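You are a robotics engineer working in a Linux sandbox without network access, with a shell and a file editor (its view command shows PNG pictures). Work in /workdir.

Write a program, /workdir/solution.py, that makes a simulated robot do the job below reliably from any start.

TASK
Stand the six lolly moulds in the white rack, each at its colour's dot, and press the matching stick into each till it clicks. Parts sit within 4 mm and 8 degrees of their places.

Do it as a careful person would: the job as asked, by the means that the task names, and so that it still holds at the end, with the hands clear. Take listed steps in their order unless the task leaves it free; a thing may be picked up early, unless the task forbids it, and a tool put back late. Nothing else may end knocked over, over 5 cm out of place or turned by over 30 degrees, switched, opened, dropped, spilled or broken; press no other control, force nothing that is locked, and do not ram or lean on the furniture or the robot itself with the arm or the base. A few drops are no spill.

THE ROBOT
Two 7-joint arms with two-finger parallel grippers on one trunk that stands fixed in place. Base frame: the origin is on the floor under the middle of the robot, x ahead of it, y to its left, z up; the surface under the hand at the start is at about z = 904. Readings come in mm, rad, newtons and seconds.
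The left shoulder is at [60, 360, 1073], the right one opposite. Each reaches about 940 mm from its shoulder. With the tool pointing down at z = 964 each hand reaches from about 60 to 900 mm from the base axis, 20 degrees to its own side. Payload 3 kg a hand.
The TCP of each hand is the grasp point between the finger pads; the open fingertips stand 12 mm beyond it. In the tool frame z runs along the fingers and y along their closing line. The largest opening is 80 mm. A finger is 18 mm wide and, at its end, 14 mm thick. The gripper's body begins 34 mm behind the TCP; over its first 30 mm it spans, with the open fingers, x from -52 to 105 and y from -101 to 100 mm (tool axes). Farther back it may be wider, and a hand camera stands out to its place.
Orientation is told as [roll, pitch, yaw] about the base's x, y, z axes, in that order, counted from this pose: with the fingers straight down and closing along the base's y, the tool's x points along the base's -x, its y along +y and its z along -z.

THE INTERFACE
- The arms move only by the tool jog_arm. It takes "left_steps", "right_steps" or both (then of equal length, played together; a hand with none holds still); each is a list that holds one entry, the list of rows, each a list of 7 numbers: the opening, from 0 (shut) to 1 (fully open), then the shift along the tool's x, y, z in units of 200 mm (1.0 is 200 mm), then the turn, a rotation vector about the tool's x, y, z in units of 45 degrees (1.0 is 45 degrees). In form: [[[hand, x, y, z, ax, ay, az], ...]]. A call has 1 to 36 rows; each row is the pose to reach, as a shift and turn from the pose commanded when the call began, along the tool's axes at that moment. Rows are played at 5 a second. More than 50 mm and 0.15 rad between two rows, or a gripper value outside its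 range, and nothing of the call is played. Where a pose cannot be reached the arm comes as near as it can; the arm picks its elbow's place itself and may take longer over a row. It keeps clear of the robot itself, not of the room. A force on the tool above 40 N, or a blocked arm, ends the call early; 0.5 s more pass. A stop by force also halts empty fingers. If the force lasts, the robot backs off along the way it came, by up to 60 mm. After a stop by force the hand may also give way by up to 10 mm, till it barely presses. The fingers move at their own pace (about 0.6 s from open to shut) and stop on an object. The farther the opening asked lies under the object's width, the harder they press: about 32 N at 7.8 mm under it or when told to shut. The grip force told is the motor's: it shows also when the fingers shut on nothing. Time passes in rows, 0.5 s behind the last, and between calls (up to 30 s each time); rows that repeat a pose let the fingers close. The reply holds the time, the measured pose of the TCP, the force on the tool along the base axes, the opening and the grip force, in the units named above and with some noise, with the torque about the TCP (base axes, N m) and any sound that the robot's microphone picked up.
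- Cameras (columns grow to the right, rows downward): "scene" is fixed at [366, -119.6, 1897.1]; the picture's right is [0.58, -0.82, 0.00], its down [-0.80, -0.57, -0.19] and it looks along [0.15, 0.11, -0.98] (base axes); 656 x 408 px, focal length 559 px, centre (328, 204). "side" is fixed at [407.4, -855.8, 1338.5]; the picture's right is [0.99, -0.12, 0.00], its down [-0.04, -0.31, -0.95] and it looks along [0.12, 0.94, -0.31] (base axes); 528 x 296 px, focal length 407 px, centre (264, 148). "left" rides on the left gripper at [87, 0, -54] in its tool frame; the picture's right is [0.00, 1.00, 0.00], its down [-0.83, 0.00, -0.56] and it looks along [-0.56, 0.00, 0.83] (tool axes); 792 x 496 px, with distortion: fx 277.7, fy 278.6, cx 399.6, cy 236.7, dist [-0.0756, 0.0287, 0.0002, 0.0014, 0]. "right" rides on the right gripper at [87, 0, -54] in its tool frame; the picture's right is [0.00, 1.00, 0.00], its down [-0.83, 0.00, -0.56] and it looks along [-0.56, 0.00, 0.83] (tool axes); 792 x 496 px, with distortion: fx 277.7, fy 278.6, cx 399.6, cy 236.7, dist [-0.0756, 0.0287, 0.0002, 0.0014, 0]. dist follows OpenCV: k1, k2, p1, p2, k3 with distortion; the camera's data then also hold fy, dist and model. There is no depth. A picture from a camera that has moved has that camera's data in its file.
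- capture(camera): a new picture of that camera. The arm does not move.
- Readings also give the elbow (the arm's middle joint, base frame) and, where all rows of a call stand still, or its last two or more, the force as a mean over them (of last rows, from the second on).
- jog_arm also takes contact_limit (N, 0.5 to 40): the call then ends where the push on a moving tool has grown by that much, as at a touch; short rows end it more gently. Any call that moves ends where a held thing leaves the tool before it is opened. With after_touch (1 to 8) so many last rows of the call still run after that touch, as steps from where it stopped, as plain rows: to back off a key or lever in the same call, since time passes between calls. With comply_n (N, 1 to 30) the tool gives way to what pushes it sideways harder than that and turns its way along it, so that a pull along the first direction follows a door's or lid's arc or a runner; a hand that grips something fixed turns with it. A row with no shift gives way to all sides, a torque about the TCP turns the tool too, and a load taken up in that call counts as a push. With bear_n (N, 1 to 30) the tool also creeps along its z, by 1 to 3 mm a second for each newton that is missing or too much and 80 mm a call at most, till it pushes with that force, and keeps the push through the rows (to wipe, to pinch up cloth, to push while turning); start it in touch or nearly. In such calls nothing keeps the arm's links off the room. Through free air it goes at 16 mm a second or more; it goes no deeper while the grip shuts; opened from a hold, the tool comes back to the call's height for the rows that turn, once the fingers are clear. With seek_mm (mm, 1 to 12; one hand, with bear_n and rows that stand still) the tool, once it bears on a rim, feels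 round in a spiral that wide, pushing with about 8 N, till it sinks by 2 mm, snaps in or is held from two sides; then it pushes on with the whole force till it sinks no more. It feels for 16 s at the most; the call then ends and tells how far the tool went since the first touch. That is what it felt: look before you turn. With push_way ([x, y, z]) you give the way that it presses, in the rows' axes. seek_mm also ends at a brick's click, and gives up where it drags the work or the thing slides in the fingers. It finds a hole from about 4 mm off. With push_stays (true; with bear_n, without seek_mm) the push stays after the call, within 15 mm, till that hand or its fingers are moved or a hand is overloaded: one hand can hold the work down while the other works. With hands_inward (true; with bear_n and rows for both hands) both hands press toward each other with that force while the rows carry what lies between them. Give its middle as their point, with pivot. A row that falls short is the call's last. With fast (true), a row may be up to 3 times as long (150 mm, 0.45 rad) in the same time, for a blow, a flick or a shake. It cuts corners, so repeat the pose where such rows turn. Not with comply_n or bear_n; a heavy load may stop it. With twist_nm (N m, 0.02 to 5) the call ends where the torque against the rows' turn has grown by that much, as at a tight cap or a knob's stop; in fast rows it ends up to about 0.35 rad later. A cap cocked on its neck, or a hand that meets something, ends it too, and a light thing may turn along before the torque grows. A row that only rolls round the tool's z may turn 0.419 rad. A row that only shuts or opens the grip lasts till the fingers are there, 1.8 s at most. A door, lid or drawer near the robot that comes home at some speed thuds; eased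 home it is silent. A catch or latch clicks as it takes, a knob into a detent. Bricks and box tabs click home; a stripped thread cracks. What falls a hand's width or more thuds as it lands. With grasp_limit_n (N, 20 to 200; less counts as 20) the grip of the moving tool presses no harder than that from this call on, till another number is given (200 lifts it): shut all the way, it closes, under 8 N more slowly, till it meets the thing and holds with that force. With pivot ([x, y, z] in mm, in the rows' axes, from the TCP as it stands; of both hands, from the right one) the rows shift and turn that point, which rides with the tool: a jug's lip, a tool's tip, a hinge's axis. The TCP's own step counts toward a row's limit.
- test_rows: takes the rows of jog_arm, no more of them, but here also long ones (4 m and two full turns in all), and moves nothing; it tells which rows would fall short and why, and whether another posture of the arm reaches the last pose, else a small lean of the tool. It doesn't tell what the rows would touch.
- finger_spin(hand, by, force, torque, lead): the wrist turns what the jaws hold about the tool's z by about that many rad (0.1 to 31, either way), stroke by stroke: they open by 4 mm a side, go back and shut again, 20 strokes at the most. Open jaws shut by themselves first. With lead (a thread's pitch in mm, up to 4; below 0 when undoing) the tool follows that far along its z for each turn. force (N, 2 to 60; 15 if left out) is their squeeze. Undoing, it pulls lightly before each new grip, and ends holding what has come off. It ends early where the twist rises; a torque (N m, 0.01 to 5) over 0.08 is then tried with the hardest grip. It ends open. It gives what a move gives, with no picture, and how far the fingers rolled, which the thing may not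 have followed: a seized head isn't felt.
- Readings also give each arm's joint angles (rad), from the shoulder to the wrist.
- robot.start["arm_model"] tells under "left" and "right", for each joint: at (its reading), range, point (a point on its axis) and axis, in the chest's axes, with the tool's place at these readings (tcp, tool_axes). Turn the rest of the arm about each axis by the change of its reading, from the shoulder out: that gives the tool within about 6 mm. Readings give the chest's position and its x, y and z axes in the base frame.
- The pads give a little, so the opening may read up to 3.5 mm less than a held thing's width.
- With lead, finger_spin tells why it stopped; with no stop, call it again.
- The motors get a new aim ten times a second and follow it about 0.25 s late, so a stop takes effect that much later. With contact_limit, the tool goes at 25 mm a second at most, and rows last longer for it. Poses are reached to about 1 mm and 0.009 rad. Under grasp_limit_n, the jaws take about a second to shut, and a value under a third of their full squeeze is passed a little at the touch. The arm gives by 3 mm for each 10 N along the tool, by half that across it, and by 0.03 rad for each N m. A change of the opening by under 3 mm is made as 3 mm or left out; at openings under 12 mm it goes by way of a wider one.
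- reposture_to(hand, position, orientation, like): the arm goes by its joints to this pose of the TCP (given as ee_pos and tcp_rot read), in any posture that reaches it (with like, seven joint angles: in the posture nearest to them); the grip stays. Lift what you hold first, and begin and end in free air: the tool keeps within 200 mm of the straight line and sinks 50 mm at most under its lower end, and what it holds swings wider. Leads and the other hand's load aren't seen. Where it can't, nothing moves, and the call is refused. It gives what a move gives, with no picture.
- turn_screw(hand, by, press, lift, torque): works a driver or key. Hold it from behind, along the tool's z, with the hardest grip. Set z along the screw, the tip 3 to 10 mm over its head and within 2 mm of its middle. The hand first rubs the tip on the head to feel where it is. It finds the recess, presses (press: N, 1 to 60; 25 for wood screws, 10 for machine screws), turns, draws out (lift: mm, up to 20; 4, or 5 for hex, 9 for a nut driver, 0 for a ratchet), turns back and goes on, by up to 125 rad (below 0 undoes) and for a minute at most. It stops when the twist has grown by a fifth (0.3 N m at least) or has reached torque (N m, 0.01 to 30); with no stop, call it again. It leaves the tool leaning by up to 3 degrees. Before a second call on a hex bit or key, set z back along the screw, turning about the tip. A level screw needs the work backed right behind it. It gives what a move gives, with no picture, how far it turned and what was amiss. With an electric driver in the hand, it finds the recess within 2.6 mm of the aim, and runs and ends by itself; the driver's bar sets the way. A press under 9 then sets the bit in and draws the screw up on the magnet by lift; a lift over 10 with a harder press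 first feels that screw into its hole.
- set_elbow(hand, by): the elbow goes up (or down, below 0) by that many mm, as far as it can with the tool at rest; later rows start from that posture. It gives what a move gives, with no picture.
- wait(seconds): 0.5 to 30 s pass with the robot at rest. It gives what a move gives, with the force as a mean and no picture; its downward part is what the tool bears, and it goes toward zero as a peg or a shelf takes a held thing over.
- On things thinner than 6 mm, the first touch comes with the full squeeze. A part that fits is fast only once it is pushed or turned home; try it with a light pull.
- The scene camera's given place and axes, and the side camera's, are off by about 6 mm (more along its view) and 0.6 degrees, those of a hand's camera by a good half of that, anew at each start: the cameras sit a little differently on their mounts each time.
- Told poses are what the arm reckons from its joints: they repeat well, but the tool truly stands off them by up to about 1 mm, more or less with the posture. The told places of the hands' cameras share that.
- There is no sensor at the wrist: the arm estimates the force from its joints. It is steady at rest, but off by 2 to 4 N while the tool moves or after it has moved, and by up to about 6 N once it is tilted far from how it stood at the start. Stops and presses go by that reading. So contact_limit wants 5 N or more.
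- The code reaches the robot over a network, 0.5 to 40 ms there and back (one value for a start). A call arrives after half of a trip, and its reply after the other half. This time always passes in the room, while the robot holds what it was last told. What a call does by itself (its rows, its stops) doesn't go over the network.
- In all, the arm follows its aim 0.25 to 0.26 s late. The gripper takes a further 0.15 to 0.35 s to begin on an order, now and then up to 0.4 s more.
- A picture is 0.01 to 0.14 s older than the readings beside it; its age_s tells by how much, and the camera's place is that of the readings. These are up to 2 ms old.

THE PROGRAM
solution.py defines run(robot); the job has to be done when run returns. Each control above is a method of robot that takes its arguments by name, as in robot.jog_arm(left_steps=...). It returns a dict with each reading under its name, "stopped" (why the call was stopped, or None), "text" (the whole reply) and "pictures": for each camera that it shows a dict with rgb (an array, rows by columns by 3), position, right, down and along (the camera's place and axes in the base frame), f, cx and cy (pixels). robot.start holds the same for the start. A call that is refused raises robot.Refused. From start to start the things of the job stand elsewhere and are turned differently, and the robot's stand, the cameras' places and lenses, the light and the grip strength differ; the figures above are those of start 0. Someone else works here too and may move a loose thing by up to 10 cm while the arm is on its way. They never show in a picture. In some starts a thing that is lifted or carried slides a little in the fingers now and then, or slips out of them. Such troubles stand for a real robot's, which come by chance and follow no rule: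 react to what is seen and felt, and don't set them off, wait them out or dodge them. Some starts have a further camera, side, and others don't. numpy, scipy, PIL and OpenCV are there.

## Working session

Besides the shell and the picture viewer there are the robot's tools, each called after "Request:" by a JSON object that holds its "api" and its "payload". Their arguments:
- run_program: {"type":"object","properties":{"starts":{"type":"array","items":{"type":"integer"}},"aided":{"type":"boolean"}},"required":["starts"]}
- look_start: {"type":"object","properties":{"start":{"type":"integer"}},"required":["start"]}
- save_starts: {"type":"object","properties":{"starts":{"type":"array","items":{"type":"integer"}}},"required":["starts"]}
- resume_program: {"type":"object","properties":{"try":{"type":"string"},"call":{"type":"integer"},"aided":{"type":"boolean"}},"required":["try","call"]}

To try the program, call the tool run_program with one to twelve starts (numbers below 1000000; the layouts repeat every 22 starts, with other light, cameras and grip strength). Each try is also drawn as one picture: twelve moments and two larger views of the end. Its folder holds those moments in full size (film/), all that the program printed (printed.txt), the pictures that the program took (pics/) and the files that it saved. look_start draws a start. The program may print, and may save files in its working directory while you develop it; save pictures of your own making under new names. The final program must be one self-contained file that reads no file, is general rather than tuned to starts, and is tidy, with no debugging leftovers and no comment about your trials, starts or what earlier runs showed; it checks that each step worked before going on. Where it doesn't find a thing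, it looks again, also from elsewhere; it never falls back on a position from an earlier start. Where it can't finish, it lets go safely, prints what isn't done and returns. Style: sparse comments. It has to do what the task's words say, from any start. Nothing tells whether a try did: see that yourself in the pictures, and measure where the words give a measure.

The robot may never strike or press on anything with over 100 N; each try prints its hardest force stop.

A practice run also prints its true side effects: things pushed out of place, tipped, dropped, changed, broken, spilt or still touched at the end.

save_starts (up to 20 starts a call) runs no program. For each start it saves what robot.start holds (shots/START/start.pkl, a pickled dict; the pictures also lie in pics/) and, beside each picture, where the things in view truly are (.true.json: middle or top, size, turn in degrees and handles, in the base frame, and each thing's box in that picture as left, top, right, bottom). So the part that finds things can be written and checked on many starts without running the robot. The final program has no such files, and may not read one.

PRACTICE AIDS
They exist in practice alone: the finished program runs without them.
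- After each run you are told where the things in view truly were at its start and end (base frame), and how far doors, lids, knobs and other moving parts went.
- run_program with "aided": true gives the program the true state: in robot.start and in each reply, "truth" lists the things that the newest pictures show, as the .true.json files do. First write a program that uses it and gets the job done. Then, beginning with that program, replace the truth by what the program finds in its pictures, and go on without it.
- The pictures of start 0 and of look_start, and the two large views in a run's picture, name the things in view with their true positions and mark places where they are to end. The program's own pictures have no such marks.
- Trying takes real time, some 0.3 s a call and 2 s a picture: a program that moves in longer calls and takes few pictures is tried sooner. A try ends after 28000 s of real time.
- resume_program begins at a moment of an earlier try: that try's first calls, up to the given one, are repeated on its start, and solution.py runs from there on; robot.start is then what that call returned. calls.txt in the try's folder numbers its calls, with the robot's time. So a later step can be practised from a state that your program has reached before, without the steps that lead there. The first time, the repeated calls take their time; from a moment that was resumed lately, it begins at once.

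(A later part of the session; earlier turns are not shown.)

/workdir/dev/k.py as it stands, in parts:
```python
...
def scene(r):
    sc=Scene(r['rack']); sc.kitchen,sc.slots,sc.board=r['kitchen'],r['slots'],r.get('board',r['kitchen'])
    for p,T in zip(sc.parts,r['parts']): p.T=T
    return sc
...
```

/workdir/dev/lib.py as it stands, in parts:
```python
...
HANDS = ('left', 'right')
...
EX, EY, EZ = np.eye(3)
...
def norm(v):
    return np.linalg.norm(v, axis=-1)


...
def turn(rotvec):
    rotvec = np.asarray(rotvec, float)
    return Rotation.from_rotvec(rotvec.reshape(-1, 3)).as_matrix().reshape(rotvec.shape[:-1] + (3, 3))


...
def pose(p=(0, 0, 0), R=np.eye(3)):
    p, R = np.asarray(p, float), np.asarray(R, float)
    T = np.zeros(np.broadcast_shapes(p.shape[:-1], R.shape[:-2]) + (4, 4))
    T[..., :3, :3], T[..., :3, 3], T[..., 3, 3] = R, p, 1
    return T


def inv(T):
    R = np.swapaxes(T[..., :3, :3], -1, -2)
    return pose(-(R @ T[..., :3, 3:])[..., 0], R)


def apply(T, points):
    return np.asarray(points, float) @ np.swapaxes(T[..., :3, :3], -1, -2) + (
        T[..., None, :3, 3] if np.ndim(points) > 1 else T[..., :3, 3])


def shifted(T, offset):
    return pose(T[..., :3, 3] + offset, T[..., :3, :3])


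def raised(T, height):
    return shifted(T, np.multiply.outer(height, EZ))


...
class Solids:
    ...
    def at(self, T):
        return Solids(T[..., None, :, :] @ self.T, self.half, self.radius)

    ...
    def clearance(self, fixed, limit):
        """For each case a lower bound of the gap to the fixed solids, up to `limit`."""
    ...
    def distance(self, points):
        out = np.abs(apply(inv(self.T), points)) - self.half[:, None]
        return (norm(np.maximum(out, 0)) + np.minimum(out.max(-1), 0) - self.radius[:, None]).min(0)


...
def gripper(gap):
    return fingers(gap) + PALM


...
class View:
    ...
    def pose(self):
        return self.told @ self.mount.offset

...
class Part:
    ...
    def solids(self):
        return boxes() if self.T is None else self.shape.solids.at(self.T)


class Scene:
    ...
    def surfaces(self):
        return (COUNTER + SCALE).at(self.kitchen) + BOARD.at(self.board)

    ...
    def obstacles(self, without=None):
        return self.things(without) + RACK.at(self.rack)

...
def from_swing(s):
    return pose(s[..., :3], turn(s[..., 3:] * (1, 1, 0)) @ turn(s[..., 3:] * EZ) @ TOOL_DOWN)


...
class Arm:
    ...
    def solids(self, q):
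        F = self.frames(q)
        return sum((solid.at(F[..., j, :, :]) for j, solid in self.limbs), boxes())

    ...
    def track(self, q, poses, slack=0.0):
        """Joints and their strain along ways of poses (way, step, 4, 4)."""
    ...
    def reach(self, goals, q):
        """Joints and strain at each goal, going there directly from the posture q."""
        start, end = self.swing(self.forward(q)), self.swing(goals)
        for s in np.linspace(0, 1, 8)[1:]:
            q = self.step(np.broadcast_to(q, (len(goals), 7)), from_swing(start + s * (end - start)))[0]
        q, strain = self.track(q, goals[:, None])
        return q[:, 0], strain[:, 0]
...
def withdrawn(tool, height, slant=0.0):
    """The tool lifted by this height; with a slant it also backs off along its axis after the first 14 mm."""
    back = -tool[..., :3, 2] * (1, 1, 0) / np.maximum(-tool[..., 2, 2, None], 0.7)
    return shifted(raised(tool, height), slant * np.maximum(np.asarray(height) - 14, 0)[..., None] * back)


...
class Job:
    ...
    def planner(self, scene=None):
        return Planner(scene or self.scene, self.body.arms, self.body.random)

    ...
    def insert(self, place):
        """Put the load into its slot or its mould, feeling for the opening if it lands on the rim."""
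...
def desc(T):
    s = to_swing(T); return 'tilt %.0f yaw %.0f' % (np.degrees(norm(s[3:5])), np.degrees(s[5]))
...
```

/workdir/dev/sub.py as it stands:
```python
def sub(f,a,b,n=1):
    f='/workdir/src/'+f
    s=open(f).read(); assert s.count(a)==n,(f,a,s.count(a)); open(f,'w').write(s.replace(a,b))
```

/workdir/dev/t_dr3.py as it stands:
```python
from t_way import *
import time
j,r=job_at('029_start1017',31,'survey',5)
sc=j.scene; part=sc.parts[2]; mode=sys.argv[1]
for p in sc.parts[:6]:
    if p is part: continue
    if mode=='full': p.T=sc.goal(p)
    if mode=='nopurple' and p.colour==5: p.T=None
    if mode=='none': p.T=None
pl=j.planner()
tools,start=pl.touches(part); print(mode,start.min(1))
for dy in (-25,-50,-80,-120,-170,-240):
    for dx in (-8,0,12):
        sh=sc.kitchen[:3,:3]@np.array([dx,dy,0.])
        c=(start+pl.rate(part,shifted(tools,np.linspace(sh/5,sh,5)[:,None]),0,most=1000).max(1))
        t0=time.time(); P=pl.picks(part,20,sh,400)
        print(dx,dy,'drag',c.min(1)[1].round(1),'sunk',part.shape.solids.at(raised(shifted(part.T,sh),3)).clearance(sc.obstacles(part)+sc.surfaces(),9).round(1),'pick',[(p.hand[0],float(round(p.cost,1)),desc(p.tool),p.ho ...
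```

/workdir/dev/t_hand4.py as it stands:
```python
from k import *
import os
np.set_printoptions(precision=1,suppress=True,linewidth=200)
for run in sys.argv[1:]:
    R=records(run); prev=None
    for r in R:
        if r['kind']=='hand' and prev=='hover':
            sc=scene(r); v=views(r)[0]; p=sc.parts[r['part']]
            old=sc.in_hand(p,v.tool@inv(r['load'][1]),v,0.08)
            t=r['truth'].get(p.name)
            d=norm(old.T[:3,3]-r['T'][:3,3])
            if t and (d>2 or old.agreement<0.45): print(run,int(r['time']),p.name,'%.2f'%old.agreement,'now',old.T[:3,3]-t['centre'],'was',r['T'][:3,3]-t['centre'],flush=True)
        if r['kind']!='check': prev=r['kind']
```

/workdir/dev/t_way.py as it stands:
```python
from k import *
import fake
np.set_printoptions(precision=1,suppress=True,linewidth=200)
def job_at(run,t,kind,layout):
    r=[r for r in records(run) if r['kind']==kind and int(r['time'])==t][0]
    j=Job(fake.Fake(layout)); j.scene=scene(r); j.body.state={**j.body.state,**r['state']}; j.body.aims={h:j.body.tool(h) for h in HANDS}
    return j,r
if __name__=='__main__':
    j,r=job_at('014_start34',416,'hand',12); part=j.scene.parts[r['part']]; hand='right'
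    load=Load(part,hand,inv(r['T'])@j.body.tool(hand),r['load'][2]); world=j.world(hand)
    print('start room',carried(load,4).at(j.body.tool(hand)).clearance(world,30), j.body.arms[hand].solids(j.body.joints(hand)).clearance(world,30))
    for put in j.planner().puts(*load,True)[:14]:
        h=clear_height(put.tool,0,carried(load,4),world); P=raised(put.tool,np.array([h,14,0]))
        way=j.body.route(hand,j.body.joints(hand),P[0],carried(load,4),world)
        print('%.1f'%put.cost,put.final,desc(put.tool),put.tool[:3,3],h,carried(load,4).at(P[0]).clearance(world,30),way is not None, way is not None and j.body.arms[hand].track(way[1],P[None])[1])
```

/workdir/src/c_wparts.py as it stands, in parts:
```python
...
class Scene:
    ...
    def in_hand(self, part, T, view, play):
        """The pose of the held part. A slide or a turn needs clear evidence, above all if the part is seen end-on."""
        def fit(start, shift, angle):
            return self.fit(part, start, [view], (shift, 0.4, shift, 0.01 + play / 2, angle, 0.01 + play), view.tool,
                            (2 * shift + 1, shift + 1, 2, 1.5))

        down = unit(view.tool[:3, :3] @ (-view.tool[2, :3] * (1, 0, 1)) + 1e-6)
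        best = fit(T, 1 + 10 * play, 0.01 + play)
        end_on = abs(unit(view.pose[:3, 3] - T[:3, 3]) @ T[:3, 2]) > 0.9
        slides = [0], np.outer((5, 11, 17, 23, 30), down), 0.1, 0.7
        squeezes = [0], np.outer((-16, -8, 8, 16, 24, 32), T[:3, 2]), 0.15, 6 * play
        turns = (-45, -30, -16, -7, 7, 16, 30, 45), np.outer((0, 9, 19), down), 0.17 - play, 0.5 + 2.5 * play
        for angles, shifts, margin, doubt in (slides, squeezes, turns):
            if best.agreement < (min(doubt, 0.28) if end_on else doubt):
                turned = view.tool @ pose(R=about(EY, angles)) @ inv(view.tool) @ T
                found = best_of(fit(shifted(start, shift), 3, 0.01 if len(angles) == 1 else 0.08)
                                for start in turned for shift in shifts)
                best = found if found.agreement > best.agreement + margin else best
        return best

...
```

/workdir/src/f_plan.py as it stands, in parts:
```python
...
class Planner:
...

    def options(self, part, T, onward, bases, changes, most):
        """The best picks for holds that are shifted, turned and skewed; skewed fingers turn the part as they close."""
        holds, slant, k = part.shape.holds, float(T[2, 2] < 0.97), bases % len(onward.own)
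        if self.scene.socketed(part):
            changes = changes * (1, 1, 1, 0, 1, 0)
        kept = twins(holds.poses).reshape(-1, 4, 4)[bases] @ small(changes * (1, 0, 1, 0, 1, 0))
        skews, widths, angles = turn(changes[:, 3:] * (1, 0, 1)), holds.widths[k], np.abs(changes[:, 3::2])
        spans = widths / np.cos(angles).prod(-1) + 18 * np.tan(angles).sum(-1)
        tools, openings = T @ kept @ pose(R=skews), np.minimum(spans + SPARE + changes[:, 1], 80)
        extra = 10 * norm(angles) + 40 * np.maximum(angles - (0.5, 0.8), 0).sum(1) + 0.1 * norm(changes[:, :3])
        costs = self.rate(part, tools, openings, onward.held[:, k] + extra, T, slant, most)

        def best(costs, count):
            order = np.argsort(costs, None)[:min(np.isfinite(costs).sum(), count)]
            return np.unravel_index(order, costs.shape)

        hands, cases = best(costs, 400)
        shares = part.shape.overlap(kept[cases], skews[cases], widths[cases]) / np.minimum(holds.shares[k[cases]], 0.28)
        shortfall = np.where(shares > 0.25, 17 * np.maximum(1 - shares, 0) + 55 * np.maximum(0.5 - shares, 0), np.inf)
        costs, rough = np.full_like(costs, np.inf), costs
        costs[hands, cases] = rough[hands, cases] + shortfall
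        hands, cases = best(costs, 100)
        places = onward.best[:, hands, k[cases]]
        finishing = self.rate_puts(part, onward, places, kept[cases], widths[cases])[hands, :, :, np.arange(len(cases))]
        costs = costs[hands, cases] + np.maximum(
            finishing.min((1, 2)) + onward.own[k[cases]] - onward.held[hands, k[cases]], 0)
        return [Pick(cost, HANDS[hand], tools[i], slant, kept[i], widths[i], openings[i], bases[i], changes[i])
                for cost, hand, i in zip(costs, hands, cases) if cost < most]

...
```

```bash
cd /workdir/dev; export OMP_NUM_THREADS=1; cat > /tmp/x.py <<'E'
import sys; sys.path.insert(0,'/workdir/dev')
from t_way import *
j,r=job_at('031_start5',103,'survey',5)
sc=j.scene; part=sc.parts[2]; pl=j.planner(); print(part.T)
rng=np.random.default_rng(1)
for spread in ([6,0,34,1,1,np.pi],[14,0,38,1.2,1.2,np.pi]):
    spread=np.array(spread); x=rng.uniform(-1,1,(150000,6))*spread
    points, R = apply(part.T, x[:, :3]), from_swing(x)[:, :3, :3]
    for _ in range(30): points += np.outer(part.solids().distance(points) < 0, EZ)
    tips = np.c_[np.clip(-8 * R[:, 2, :2], -1, 1) * (9, 15), np.full(len(R), 12)]
    tools = pose(points - (R @ tips[..., None])[..., 0], R)
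    for h in HANDS:
        a=j.body.arms[h]; p=a.points
        s=apply(inv(tools),p[1]); w=apply(inv(a.tool),p[4]); d=np.hypot(norm(s[:,:2])-norm(w[:2]),s[:,2]-w[2])
        tilt=np.degrees(np.arccos(-tools[:,2,2]))
        print(h,[(t,round(d[tilt<t].min())) for t in (30,35,40,45,50,55,60)],(d<715).sum())
        ok=np.flatnonzero(d<715)
        if len(ok):
            room=gripper(0).at(tools[ok]).clearance(sc.obstacles(part)+sc.surfaces(),10); ok=ok[room>0][:1400]; print(' free',len(ok))
            if len(ok):
                way = withdrawn(tools[ok, None], np.array([70, 14, 0]), 1.0)
                q,st=a.track(a.reach(way[:,0],a.rest)[0],way)
                free=a.solids(q).clearance(sc.surfaces()+sc.obstacles(part),25).min(1)
                g=np.isfinite(st).all(1); print(' finite',g.sum(), np.sort(free[g])[-5:], 'any',np.sort(free)[-5:])
                for i in np.argsort(-free)[:4]: print('   ',desc(tools[ok[i]]),x[ok[i],:3],free[i].round(1),q[i,-1].round(2).tolist(),st[i])
E
python /tmp/x.py
```

```text
[[  0.8   0.    0.5 936. ]
 [ -0.5   0.    0.8  37.3]
 [ -0.   -1.    0.  913.6]
 [  0.    0.    0.    1. ]]
left [(30, 747), (35, 732), (40, 727), (45, 716), (50, 709), (55, 703), (60, 702)] 4025
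 free 0
right [(30, 759), (35, 745), (40, 734), (45, 727), (50, 720), (55, 715), (60, 713)] 201
 free 0
left [(30, 744), (35, 731), (40, 716), (45, 710), (50, 704), (55, 696), (60, 694)] 8648
 free 0
right [(30, 754), (35, 738), (40, 728), (45, 718), (50, 713), (55, 709), (60, 705)] 1159
 free 2
 finite 1 [-39.1] any [-40.2 -39.1]
    tilt 51 yaw -146 [-11.6   0.  -35.1] -39.1 [0.38, 1.25, 0.04, 0.77, -0.02, 0.23, -3.34] [0.2 0.9 1.1]
    tilt 50 yaw -149 [-12.4  -0.  -34.5] -40.2 [0.41, 1.27, -0.01, 0.69, -0.54, 0.38, -2.86] [ 0. inf inf]
```

```bash
cd /workdir/dev; python - <<'E'
from sub import sub
sub('c_wparts.py',"T[:3, 2]), 0.15, 6 * play","T[:3, 2]), 0.12, 8 * play")
E
cd ..; bash dev/build.sh; cd dev; export OMP_NUM_THREADS=1; python t_hand4.py 031_start1017 031_start27 024_start52 024_start53 024_start54 > /tmp/o1 & python t_hand4.py 031_start49 024_start55 024_start57 024_start59 023_start44 > /tmp/o2; wait; cat /tmp/o1 /tmp/o2;  python k2.py 031_start1017:633 031_start27:1009 031_start49:607,687
```

```text
031_start1017 220 purple mould 0.45 now [-0.4  0.8  0.1] was [-0.   1.   0.5]
031_start1017 633 yellow mould 0.79 now [0.1 0.2 0.5] was [-14.8  -8.1  -2.9]
024_start54 89 purple mould 0.70 now [ 0.8 -2.6 -2.8] was [ 0.6  0.2 -0.8]
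024_start55 260 purple mould 0.71 now [ 2.3 -1.5 -1.1] was [ 0.2 -1.  -0.7]
024_start57 76 yellow mould 0.35 now [-2.8  1.7 -0.6] was [-2.9  1.7 -0.7]
024_start57 180 red mould 0.69 now [ 0.1  3.4 -2.7] was [ 1.   1.4 -1.3]
```

View /workdir/v/a.png

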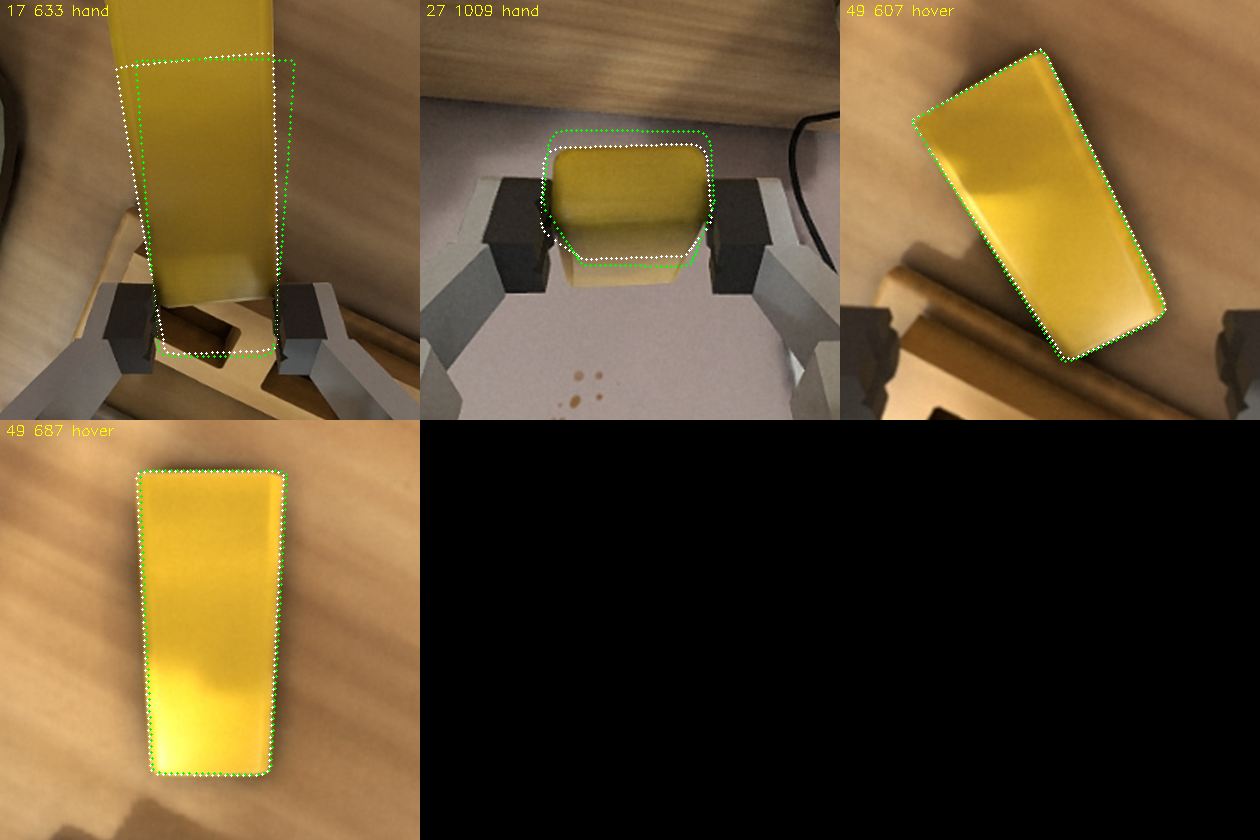

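```bash
cd /workdir/dev; python - <<'E'
from sub import sub
sub('f_plan.py','''        costs, rough = np.full_like(costs, np.inf), costs
        costs[hands, cases] = rough[hands, cases] + shortfall
''','''        costs, rough = np.full_like(costs, np.inf), costs
        costs[hands, cases] = rough[hands, cases] + shortfall + 0.8 * self.jam(part, T, kept[cases], tools[cases])
''')
sub('f_plan.py','''    def options(self, part, T, onward, bases, changes, most):
''','''    def jam(self, part, T, holds, tools):
        """How far the fingers would swing the part into other things as they turn it on the counter."""
        ways, pivots = np.stack([T @ holds, tools])[..., :2, 1] @ (1, 1j), tools[:, :3, 3]
        turned = pose(pivots, turn(np.outer(np.angle(ways[1] * ways[0].conj()), EZ))) @ shifted(T, -pivots)
        world = self.scene.surfaces() + self.scene.obstacles(part)
        room = part.shape.solids.at(raised(np.concatenate([[T], turned]), 2)).clearance(world, 0)
        return np.maximum(room[0] - room[1:], 0)

    def options(self, part, T, onward, bases, changes, most):
''')
E
cd ..; bash dev/build.sh; cd dev; sed -i 's/^tools,start=pl.touches.*//; s/^        c=(start.*//; s/'"'drag',c.min(1)\[1\].round(1),"'//; s/np.degrees(p.change\[3:\]).round())/np.degrees(p.change[3:]).round(),pl.jam(part,shifted(part.T,sh),p.hold[None],p.tool[None]))/; s/for dx in (-8,0,12)/for dx in (0,10,20)/; s/(-25,-50,-80,-120,-170,-240)/(-25,-50,-80,-130)/' t_dr3.py; export OMP_NUM_THREADS=1; python t_dr3.py full > /tmp/o1 & python t_dr3.py nopurple > /tmp/o2; wait; cat /tmp/o1 /tmp/o2
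```

```text
0 -25 sunk 2.0 pick [('r', 47.0, 'tilt 30 yaw 31', array([  0. , -15. , -38.6]), array([ 5.,  1., 28.]), array([0.]))] 10.3
10 -25 sunk 2.0 pick [] 1.2
20 -25 sunk 2.0 pick [] 1.1
0 -50 sunk 2.0 pick [('r', 19.4, 'tilt 29 yaw -149', array([  0. , -14.7, -24.9]), array([-8., -2., 28.]), array([0.]))] 3.5
10 -50 sunk 2.0 pick [('r', 20.9, 'tilt 31 yaw -144', array([  0. , -15.1, -29.5]), array([-10.,  -1.,  22.]), array([0.]))] 4.4
20 -50 sunk 2.0 pick [('r', 30.9, 'tilt 32 yaw -147', array([  0. , -14.6, -35.4]), array([-11.,   1.,  24.]), array([0.]))] 3.1
0 -80 sunk 2.0 pick [('r', 19.5, 'tilt 29 yaw -154', array([  0. , -14.5, -13. ]), array([-9., -2., 32.]), array([0.]))] 3.7
10 -80 sunk 2.0 pick [('r', 30.4, 'tilt 25 yaw 19', array([  0. , -14.3, -29.8]), array([10.,  5., 40.]), array([0.]))] 3.9
20 -80 sunk 2.0 pick [('r', 22.1, 'tilt 30 yaw -144', array([  0. , -11.5, -27.4]), array([-12.,  -2.,  22.]), array([0.]))] 3.2
0 -130 sunk 2.0 pick [('r', 19.6, 'tilt 23 yaw 25', array([  0. , -14.5, -13.4]), array([ 5.,  8., 35.]), array([0.]))] 3.4
10 -130 sunk 2.0 pick [('r', 19.8, 'tilt 29 yaw -154', array([  0. , -14.3, -17.2]), array([-9., -2., 33.]), array([0.]))] 4.3
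20 -130 sunk 2.0 pick [('r', 22.5, 'tilt 30 yaw -159', array([  0. , -14.3, -16. ]), array([-12.,  -1.,  36.]), array([0.]))] 3.8
0 -25 sunk 2.0 pick [('r', 49.9, 'tilt 29 yaw 32', array([  0. , -13.6, -41.4]), array([ 6.,  2., 27.]), array([0.]))] 10.6
10 -25 sunk 2.0 pick [('r', 117.2, 'tilt 48 yaw -110', array([  0. , -18.4, -35.1]), array([ 4.,  1., -7.]), array([0.]))] 3.4
20 -25 sunk 2.0 pick [] 0.9
0 -50 sunk 2.0 pick [('r', 23.8, 'tilt 29 yaw 24', array([  0. , -13.8, -31. ]), array([11.,  1., 33.]), array([0.]))] 3.6
10 -50 sunk 2.0 pick [('r', 20.1, 'tilt 30 yaw -144', array([  0. , -14.8, -30.3]), array([-10.,  -1.,  22.]), array([0.]))] 3.0
20 -50 sunk 2.0 pick [('r', 104.1, 'tilt 44 yaw -113', array([  0. , -16.8, -28.8]), array([-1., -3., -7.]), array([0.]))] 3.0
0 -80 sunk 2.0 pick [('r', 22.2, 'tilt 23 yaw -160', array([  0. , -14.2, -27.8]), array([-8.,  7., 39.]), array([0.]))] 4.5
10 -80 sunk 2.0 pick [('r', 20.4, 'tilt 30 yaw -147', array([  0. , -14.1, -15.4]), array([-10.,  -1.,  25.]), array([0.]))] 3.7
20 -80 sunk 2.0 pick [('r', 22.4, 'tilt 33 yaw -149', array([  0. , -15. , -19.8]), array([-11.,   2.,  27.]), array([0.]))] 2.8
0 -130 sunk 2.0 pick [('r', 27.4, 'tilt 22 yaw 15', array([  0. , -13.6,  -8.5]), array([ 9.,  9., 44.]), array([1.]))] 3.7
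10 -130 sunk 2.0 pick [('r', 26.4, 'tilt 31 yaw -162', array([  0. , -13.5,  11.8]), array([-14.,   1.,  38.]), array([0.5]))] 3.5
20 -130 sunk 2.0 pick [('r', 56.2, 'tilt 34 yaw -165', array([  0. , -14.6,  11. ]), array([-17., -10.,  40.]), array([0.]))] 3.6
```

```bash
cd /workdir; ls; ls src dev; wc -l src/*.py; cat dev/build.sh
```

```text
dev
pics
runs
shots
solution.py
src
start0
v
dev:
base0.py
build.sh
cal0.py
crop.py
data.py
fake.py
geo.py
k.py
k2.py
layouts.pkl
lg.sh
lib.py
mc.py
mk_lay.py
mont.py
odd.sh
poses.pkl
slips.py
sub.py
t_arm.py
t_bias.py
t_bias2.py
t_cal.py
t_carve.py
t_carve2.py
t_cem.py
t_col.py
t_col2.py
t_cost.py
t_d5.py
t_d6.py
t_d7.py
t_d8.py
t_dims.py
t_dist.py
t_dr.py
t_dr2.py
t_dr3.py
t_dr4.py
t_dr5.py
t_dr6.py
t_drag.py
t_final.py
t_find.py
t_find2.py
t_findall.sh
t_flip.py
t_hand.py
t_hand2.py
t_hand3.py
t_hand4.py
t_hyp.py
t_im.py
t_ins.py
t_j.py
t_j2.py
t_j3.py
t_lean.py
t_loc.py
t_locall.sh
t_mouth.py
t_neigh.py
t_pair.py
t_plan.py
t_plan2.py
t_rack2.py
t_rack3.py
t_rack4.py
t_show.py
t_show2.py
t_slide.py
t_slot.py
t_toast.py
t_tr.py
t_tr2.py
t_tr3.py
t_tr4.py
t_truth.py
t_way.py
t_why.py
v_stuck.py
x_survey.py

src:
a_core.py
b_shapes.py
c_view.py
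c_wparts.py
d_arm.py
e_motion.py
f_plan.py
g_job.py
z_debug.py
  102 src/a_core.py
  215 src/b_shapes.py
  296 src/c_view.py
  272 src/c_wparts.py
  112 src/d_arm.py
  179 src/e_motion.py
  223 src/f_plan.py
  420 src/g_job.py
   44 src/z_debug.py
 1863 total
#!/bin/bash
# no argument: lib + debug solution; "final": solution without the debug lines
cd /workdir; cat src/[a-z]_*.py > dev/lib.py
if [ "$1" = final ]; then cat src/[a-y]_*.py | grep -v '#D$' > solution.py; elif [ "$1" = dev ]; then cp dev/lib.py solution.py; fi
```

```bash
cd /workdir; cat src/f_plan.py
```

```text
# ---------------------------------------------------------------- planning

REGRASP, AWKWARD, COSTLY = 3.0, 26.0, 50.0
Pick = collections.namedtuple('Pick', 'cost hand tool slant hold width opening base change')
Put = collections.namedtuple('Put', 'cost tool final')
Drag = collections.namedtuple('Drag', 'cost hand tool slant opening shift')
# The places (the goal first) and the cost of finishing from each; the holds' own costs; for each hand and hold
# the cost of finishing, and the best place of each kind.
Onward = collections.namedtuple('Onward', 'places values own held best')


def crowding(room, least, ample, weight=1):
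    return weight * (1 - np.maximum(room, 0) / ample) ** 2 + 10 * np.maximum(least - room, 0)


def alike(poses, T, distance):
    return (norm(poses[..., :3, 3] - T[:3, 3]) < distance) & ((poses * T)[..., :3, :3].sum((-1, -2)) > 2.88)


def cheapest(picks):
    return picks[0].cost if picks else np.inf


def fittest(picks):
    """The cheapest picks, but only two for one hand and hold."""
    counts, kept = collections.Counter(), []
    for pick in sorted(picks, key=lambda pick: pick.cost):
        counts[pick.hand, pick.base] += 1
        if counts[pick.hand, pick.base] <= 2:
            kept.append(pick)
    return kept[:80]


def clear_height(tool, slant, carried, world):
    """The least height above the tool pose at which the hand and its load are well clear."""
    heights = np.arange(35, 150, 6)
    return heights[np.argmax(carried.at(withdrawn(tool, heights, slant)).clearance(world, 18) - 0.06 * heights)]


class Planner:
    """Rates holds, and chains them by way of stops on the free counter where one hold won't do."""

    def __init__(self, scene, arms, random):
        self.scene, self.arms, self.random, self.tables = scene, arms, random, {}

    def rate(self, part, tools, openings, extra=0.0, T=None, slant=0.0, most=COSTLY):
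        """For each hand the cost, if under `most`, of coming down to each tool pose; the part lies at T if given."""
        surfaces, obstacles, cases = self.scene.surfaces(), self.scene.obstacles(part), tools.shape[:-2]
        tools, openings = tools.reshape(-1, 4, 4), np.broadcast_to(openings, cases).ravel()
        tilt = np.arccos(np.clip(-tools[:, 2, 2], -1, 1))
        costs = np.broadcast_to(extra, (2,) + cases).reshape(2, -1) + np.where(tilt < 1.4, tilt ** 2, np.inf)
        costs[~np.array([arm.in_range(tools) for arm in self.arms.values()])] = np.inf
        for snag in self.scene.snags:
            costs += 2.5 * alike(tools, snag, 20)
        live = np.flatnonzero(costs.min(0) < most)
        costs[:, live] += crowding(gripper(openings[live]).at(tools[live]).clearance(surfaces, 4), 0.7, 4)
        room = np.full(len(tools), 12.0)
        for height in (0, 14, 32, 55, 80):
            live = np.flatnonzero(costs.min(0) + crowding(room, 2, 12, 8) < most)
            lifted = withdrawn(tools[live], height, slant)
            room[live] = np.minimum(room[live], gripper(openings[live]).at(lifted).clearance(obstacles, 12))
            if slant and height > 14:
                load = part.solids().at(lifted @ inv(tools[live]))
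                room[live] = np.minimum(room[live], load.clearance(obstacles, 8) + 4)
        costs += crowding(room, 2, 12, 8)
        if T is not None:
            live = np.flatnonzero(costs.min(0) < most)
            passing = gripper(openings[live, None]).at(withdrawn(tools[live, None], np.array([0, 7, 14, 24]), slant))
            costs[:, live] += crowding(passing.clearance(part.shape.solids.at(T), 3.5).min(1), 0.5, 3.5, 3)
        for row, arm in zip(costs, self.arms.values()):
            live, others = np.split(np.argsort(row), [min((row < most).sum(), 1500)])
            row[others] = np.inf
            if len(live):
                way = withdrawn(tools[live, None], np.array([70, 14, 0]), slant)
                joints, strain = arm.track(arm.reach(way[:, 0], arm.rest)[0], way)
                free = (arm.solids(joints).clearance(surfaces + obstacles + arm.keep_off, 25) + (0, 0, 8)).min(1)
                row[live] += 2 * strain.max(1) + crowding(free, 5, 25, 3)
        return np.where(costs < most, costs, np.inf).reshape((2,) + cases)

    def stops(self, part):
        """Poses on the free counter in which the part may be put down for a new hold, and how it rests in each."""
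        poses, things = [], self.scene.obstacles(part)
        rests = [0, 1, 2] if part.shape is MOULD else [0, 2]
        R = part.shape.lying(rests, 30)
        for side in (-1, 0, 1):
            spots = grid(np.arange(-300, -205, 15), side * 120 + np.arange(-60, 61, 20), [0]).reshape(-1, 3)
            room = np.minimum(things.distance(apply(self.scene.kitchen, spots + 20 * EZ)), 125)
            spot = spots[np.argmax(room - 0.1 * norm(spots - (-260, side * 120, 0)))]
            lowest = (R[:, 2] @ part.shape.corners.T).min(1)
            poses.append(self.scene.kitchen @ pose(spot - np.outer(lowest, EZ), about(EZ, 10 * side) @ R))
        poses = np.vstack(poses)
        free = part.shape.solids.at(poses).clearance(things, 30) > 20
        return poses[free], np.resize(rests, len(poses))[free]

    def onward(self, part, direct=False):
        """How to finish from each hold: at the goal or, unless `direct`, by way of stops."""
        if (part, direct) not in self.tables:
            holds, places, kinds = part.shape.holds, self.scene.goal(part)[None], np.array([-1])
            if not direct:
                places, kinds = map(np.concatenate, zip((places, kinds), self.stops(part)))
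            costs = np.array([self.rate(part, T @ twins(holds.poses), holds.widths + SPARE, T=T, most=15).min(1)
                              for T in places])
            own = holds.costs + sum(2 * alike(twins(holds.poses), hold, 15).any(0) for hold in part.detours)
            values = np.where(kinds < 0, 0, np.inf)
            for _ in range(3):
                values[1:] = REGRASP + (costs[1:] + (costs + values[:, None, None]).min(0) + own).min((1, 2))
            totals = costs + values[:, None, None]
            best = [np.flatnonzero(kinds == kind)[totals[kinds == kind].argmin(0)] for kind in set(kinds)]
            self.tables[part, direct] = Onward(places, np.minimum(values, 25), own, totals.min(0) + own, np.array(best))
        return self.tables[part, direct]

    def jam(self, part, T, holds, tools):
        """How far the fingers would swing the part into other things as they turn it on the counter."""
        ways, pivots = np.stack([T @ holds, tools])[..., :2, 1] @ (1, 1j), tools[:, :3, 3]
        turned = pose(pivots, turn(np.outer(np.angle(ways[1] * ways[0].conj()), EZ))) @ shifted(T, -pivots)
        world = self.scene.surfaces() + self.scene.obstacles(part)
        room = part.shape.solids.at(raised(np.concatenate([[T], turned]), 2)).clearance(world, 0)
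        return np.maximum(room[0] - room[1:], 0)

    def options(self, part, T, onward, bases, changes, most):
        """The best picks for holds that are shifted, turned and skewed; skewed fingers turn the part as they close."""
        holds, slant, k = part.shape.holds, float(T[2, 2] < 0.97), bases % len(onward.own)
        if self.scene.socketed(part):
            changes = changes * (1, 1, 1, 0, 1, 0)
        kept = twins(holds.poses).reshape(-1, 4, 4)[bases] @ small(changes * (1, 0, 1, 0, 1, 0))
        skews, widths, angles = turn(changes[:, 3:] * (1, 0, 1)), holds.widths[k], np.abs(changes[:, 3::2])
        spans = widths / np.cos(angles).prod(-1) + 18 * np.tan(angles).sum(-1)
        tools, openings = T @ kept @ pose(R=skews), np.minimum(spans + SPARE + changes[:, 1], 80)
        extra = 10 * norm(angles) + 40 * np.maximum(angles - (0.5, 0.8), 0).sum(1) + 0.1 * norm(changes[:, :3])
        costs = self.rate(part, tools, openings, onward.held[:, k] + extra, T, slant, most)

        def best(costs, count):
            order = np.argsort(costs, None)[:min(np.isfinite(costs).sum(), count)]
            return np.unravel_index(order, costs.shape)

        hands, cases = best(costs, 400)
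        shares = part.shape.overlap(kept[cases], skews[cases], widths[cases]) / np.minimum(holds.shares[k[cases]], 0.28)
        shortfall = np.where(shares > 0.25, 17 * np.maximum(1 - shares, 0) + 55 * np.maximum(0.5 - shares, 0), np.inf)
        costs, rough = np.full_like(costs, np.inf), costs
        costs[hands, cases] = rough[hands, cases] + shortfall + 0.8 * self.jam(part, T, kept[cases], tools[cases])
        hands, cases = best(costs, 100)
        places = onward.best[:, hands, k[cases]]
        finishing = self.rate_puts(part, onward, places, kept[cases], widths[cases])[hands, :, :, np.arange(len(cases))]
        costs = costs[hands, cases] + np.maximum(
            finishing.min((1, 2)) + onward.own[k[cases]] - onward.held[hands, k[cases]], 0)
        return [Pick(cost, HANDS[hand], tools[i], slant, kept[i], widths[i], openings[i], bases[i], changes[i])
                for cost, hand, i in zip(costs, hands, cases) if cost < most]

    def picks(self, part, effort, shift=0, most=COSTLY):
        """Ways to take the part, best first; with effort also by way of stops, and bettered in so many rounds."""
        onward, random, T = self.onward(part, direct=not effort), self.random, shifted(part.T, shift)
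        bases = np.arange(2 * len(onward.own))
        picks = fittest(self.options(part, T, onward, bases, np.zeros((len(bases), 6)), most))
        for generation in range(effort):
            if cheapest(picks) < onward.held.min() + 5:
                break
            if generation % 10 == 0 or not picks:
                parents = np.tile(bases, 8)
                changes = random.triangular(-1, 0, 1, (len(parents), 6)) * (5, 0, 6, 0.6, 0.15, 0.85)
            else:
                chosen = [picks[i] for i in (random.random(500) ** 2 * len(picks)).astype(int)]
                parents = np.array([pick.base for pick in chosen])
                changes = random.normal(size=(500, 6)) * (2, 1, 2, 0.12, 0.12, 0.12) * random.uniform(0.15, 1, (500, 1))
                changes += [pick.change for pick in chosen]
            picks = fittest(picks + self.options(part, T, onward, parents, changes, 400))
        return [pick for pick in picks if pick.cost < most]

    def rate_puts(self, part, onward, places, holds, widths):
        """Costs by hand, twin and place. At a stop the fingers may touch the counter a little before the part does."""
        tools = raised(onward.places[places], 3 * (places > 0)) @ twins(holds)[:, None]
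        return self.rate(part, tools, widths + SPARE, onward.values[places], most=400)

    def puts(self, part, hand, hold, width, to_goal):
        """Ways to put the held part down, best first."""
        def rated(final):
            onward = self.onward(part, direct=final)
            places = np.arange(0 if final else 1, len(onward.places))
            costs = self.rate_puts(part, onward, places, hold, width)[HANDS.index(hand)]
            return [Put(costs[twin, k], onward.places[places[k]] @ twins(hold)[twin], final)
                    for twin, k in zip(*np.nonzero(costs < COSTLY))]

        puts = rated(final=True) if to_goal else []
        if not any(put.cost < REGRASP + 1 for put in puts):
            puts += rated(final=False)
        return sorted(puts, key=lambda put: put.cost)

    def drag(self, part, shift):
        """The best way to rest the shut fingertips on the part and draw it along by the shift."""
        spread = np.array([6, 0, 34, 1, 1, np.pi])
        kept, new = np.zeros((0, 6)), self.random.uniform(-1, 1, (12000, 6)) * spread
        for _ in range(15):
            x = np.clip(np.vstack([kept, new]), -spread, spread)
            points, R = apply(part.T, x[:, :3]), from_swing(x)[:, :3, :3]
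            for _ in range(30):
                points += np.outer(part.solids().distance(points) < 0, EZ)
            tips = np.c_[np.clip(-8 * R[:, 2, :2], -1, 1) * (9, 15), np.full(len(R), 12)]
            tools = pose(points - (R @ tips[..., None])[..., 0], R)
            touching = np.abs(fingers(0).at(tools).clearance(part.solids(), 5)) < 1.5
            costs = self.rate(part, tools, 0, np.where(touching, 0.1 * norm(x[:, :3]), np.inf), slant=1.0, most=1000)
            some = np.argsort(costs.min(0))[:370]
            way = shifted(tools[some], np.linspace(shift / 4, shift, 4)[:, None])
            costs = costs[:, some] + self.rate(part, way, 0, slant=1.0, most=1000).max(1)
            order = np.argsort(costs.min(0))[:100]
            kept = x[some[order]]
            new = np.tile(kept, (4, 1)) + self.random.normal(size=(400, 6)) * (1, 0, 3, 0.06, 0.06, 0.1)
        cost = costs[:, order[0]]
        return Drag(cost.min(), HANDS[cost.argmin()], tools[some[order[0]]], 1.0, 0.0, shift)

    def drags(self, part, later, most):
        """Ways to draw the part to where the planner `later` can take it for less than `most`, best first."""
        headings = about(EZ, np.arange(0, 360, 15)) @ self.scene.kitchen[:3, 0]
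        shifts = np.multiply.outer([25, 50, 80, 130, 200, 270], headings).reshape(-1, 3)
        ways = raised(shifted(part.T, shifts[:, None] * np.linspace(0, 1, 12)[:, None]), 3)
        sunk = -part.shape.solids.at(ways).clearance(self.scene.obstacles(part) + self.scene.surfaces(), 0).min(1)
        costs, taking = 0.03 * norm(shifts) + 3 * sunk, np.full(len(shifts), 400.0)
        some = np.flatnonzero(sunk < 6)
        for effort, count in ((3, 12), (20, 6)):
            for k in some:
                taking[k] = min(taking[k], cheapest(later.picks(part, effort, shifts[k], 400)))
            some = some[np.argsort((costs + taking)[some])[:count]]
        drags = {k: self.drag(part, shifts[k]) for k in some if taking[k] < most}
        return sorted((drag._replace(cost=drag.cost + costs[k] + taking[k]) for k, drag in drags.items()
                       if drag.cost < min(most, 1.5 * COSTLY)), key=lambda drag: drag.cost)
```

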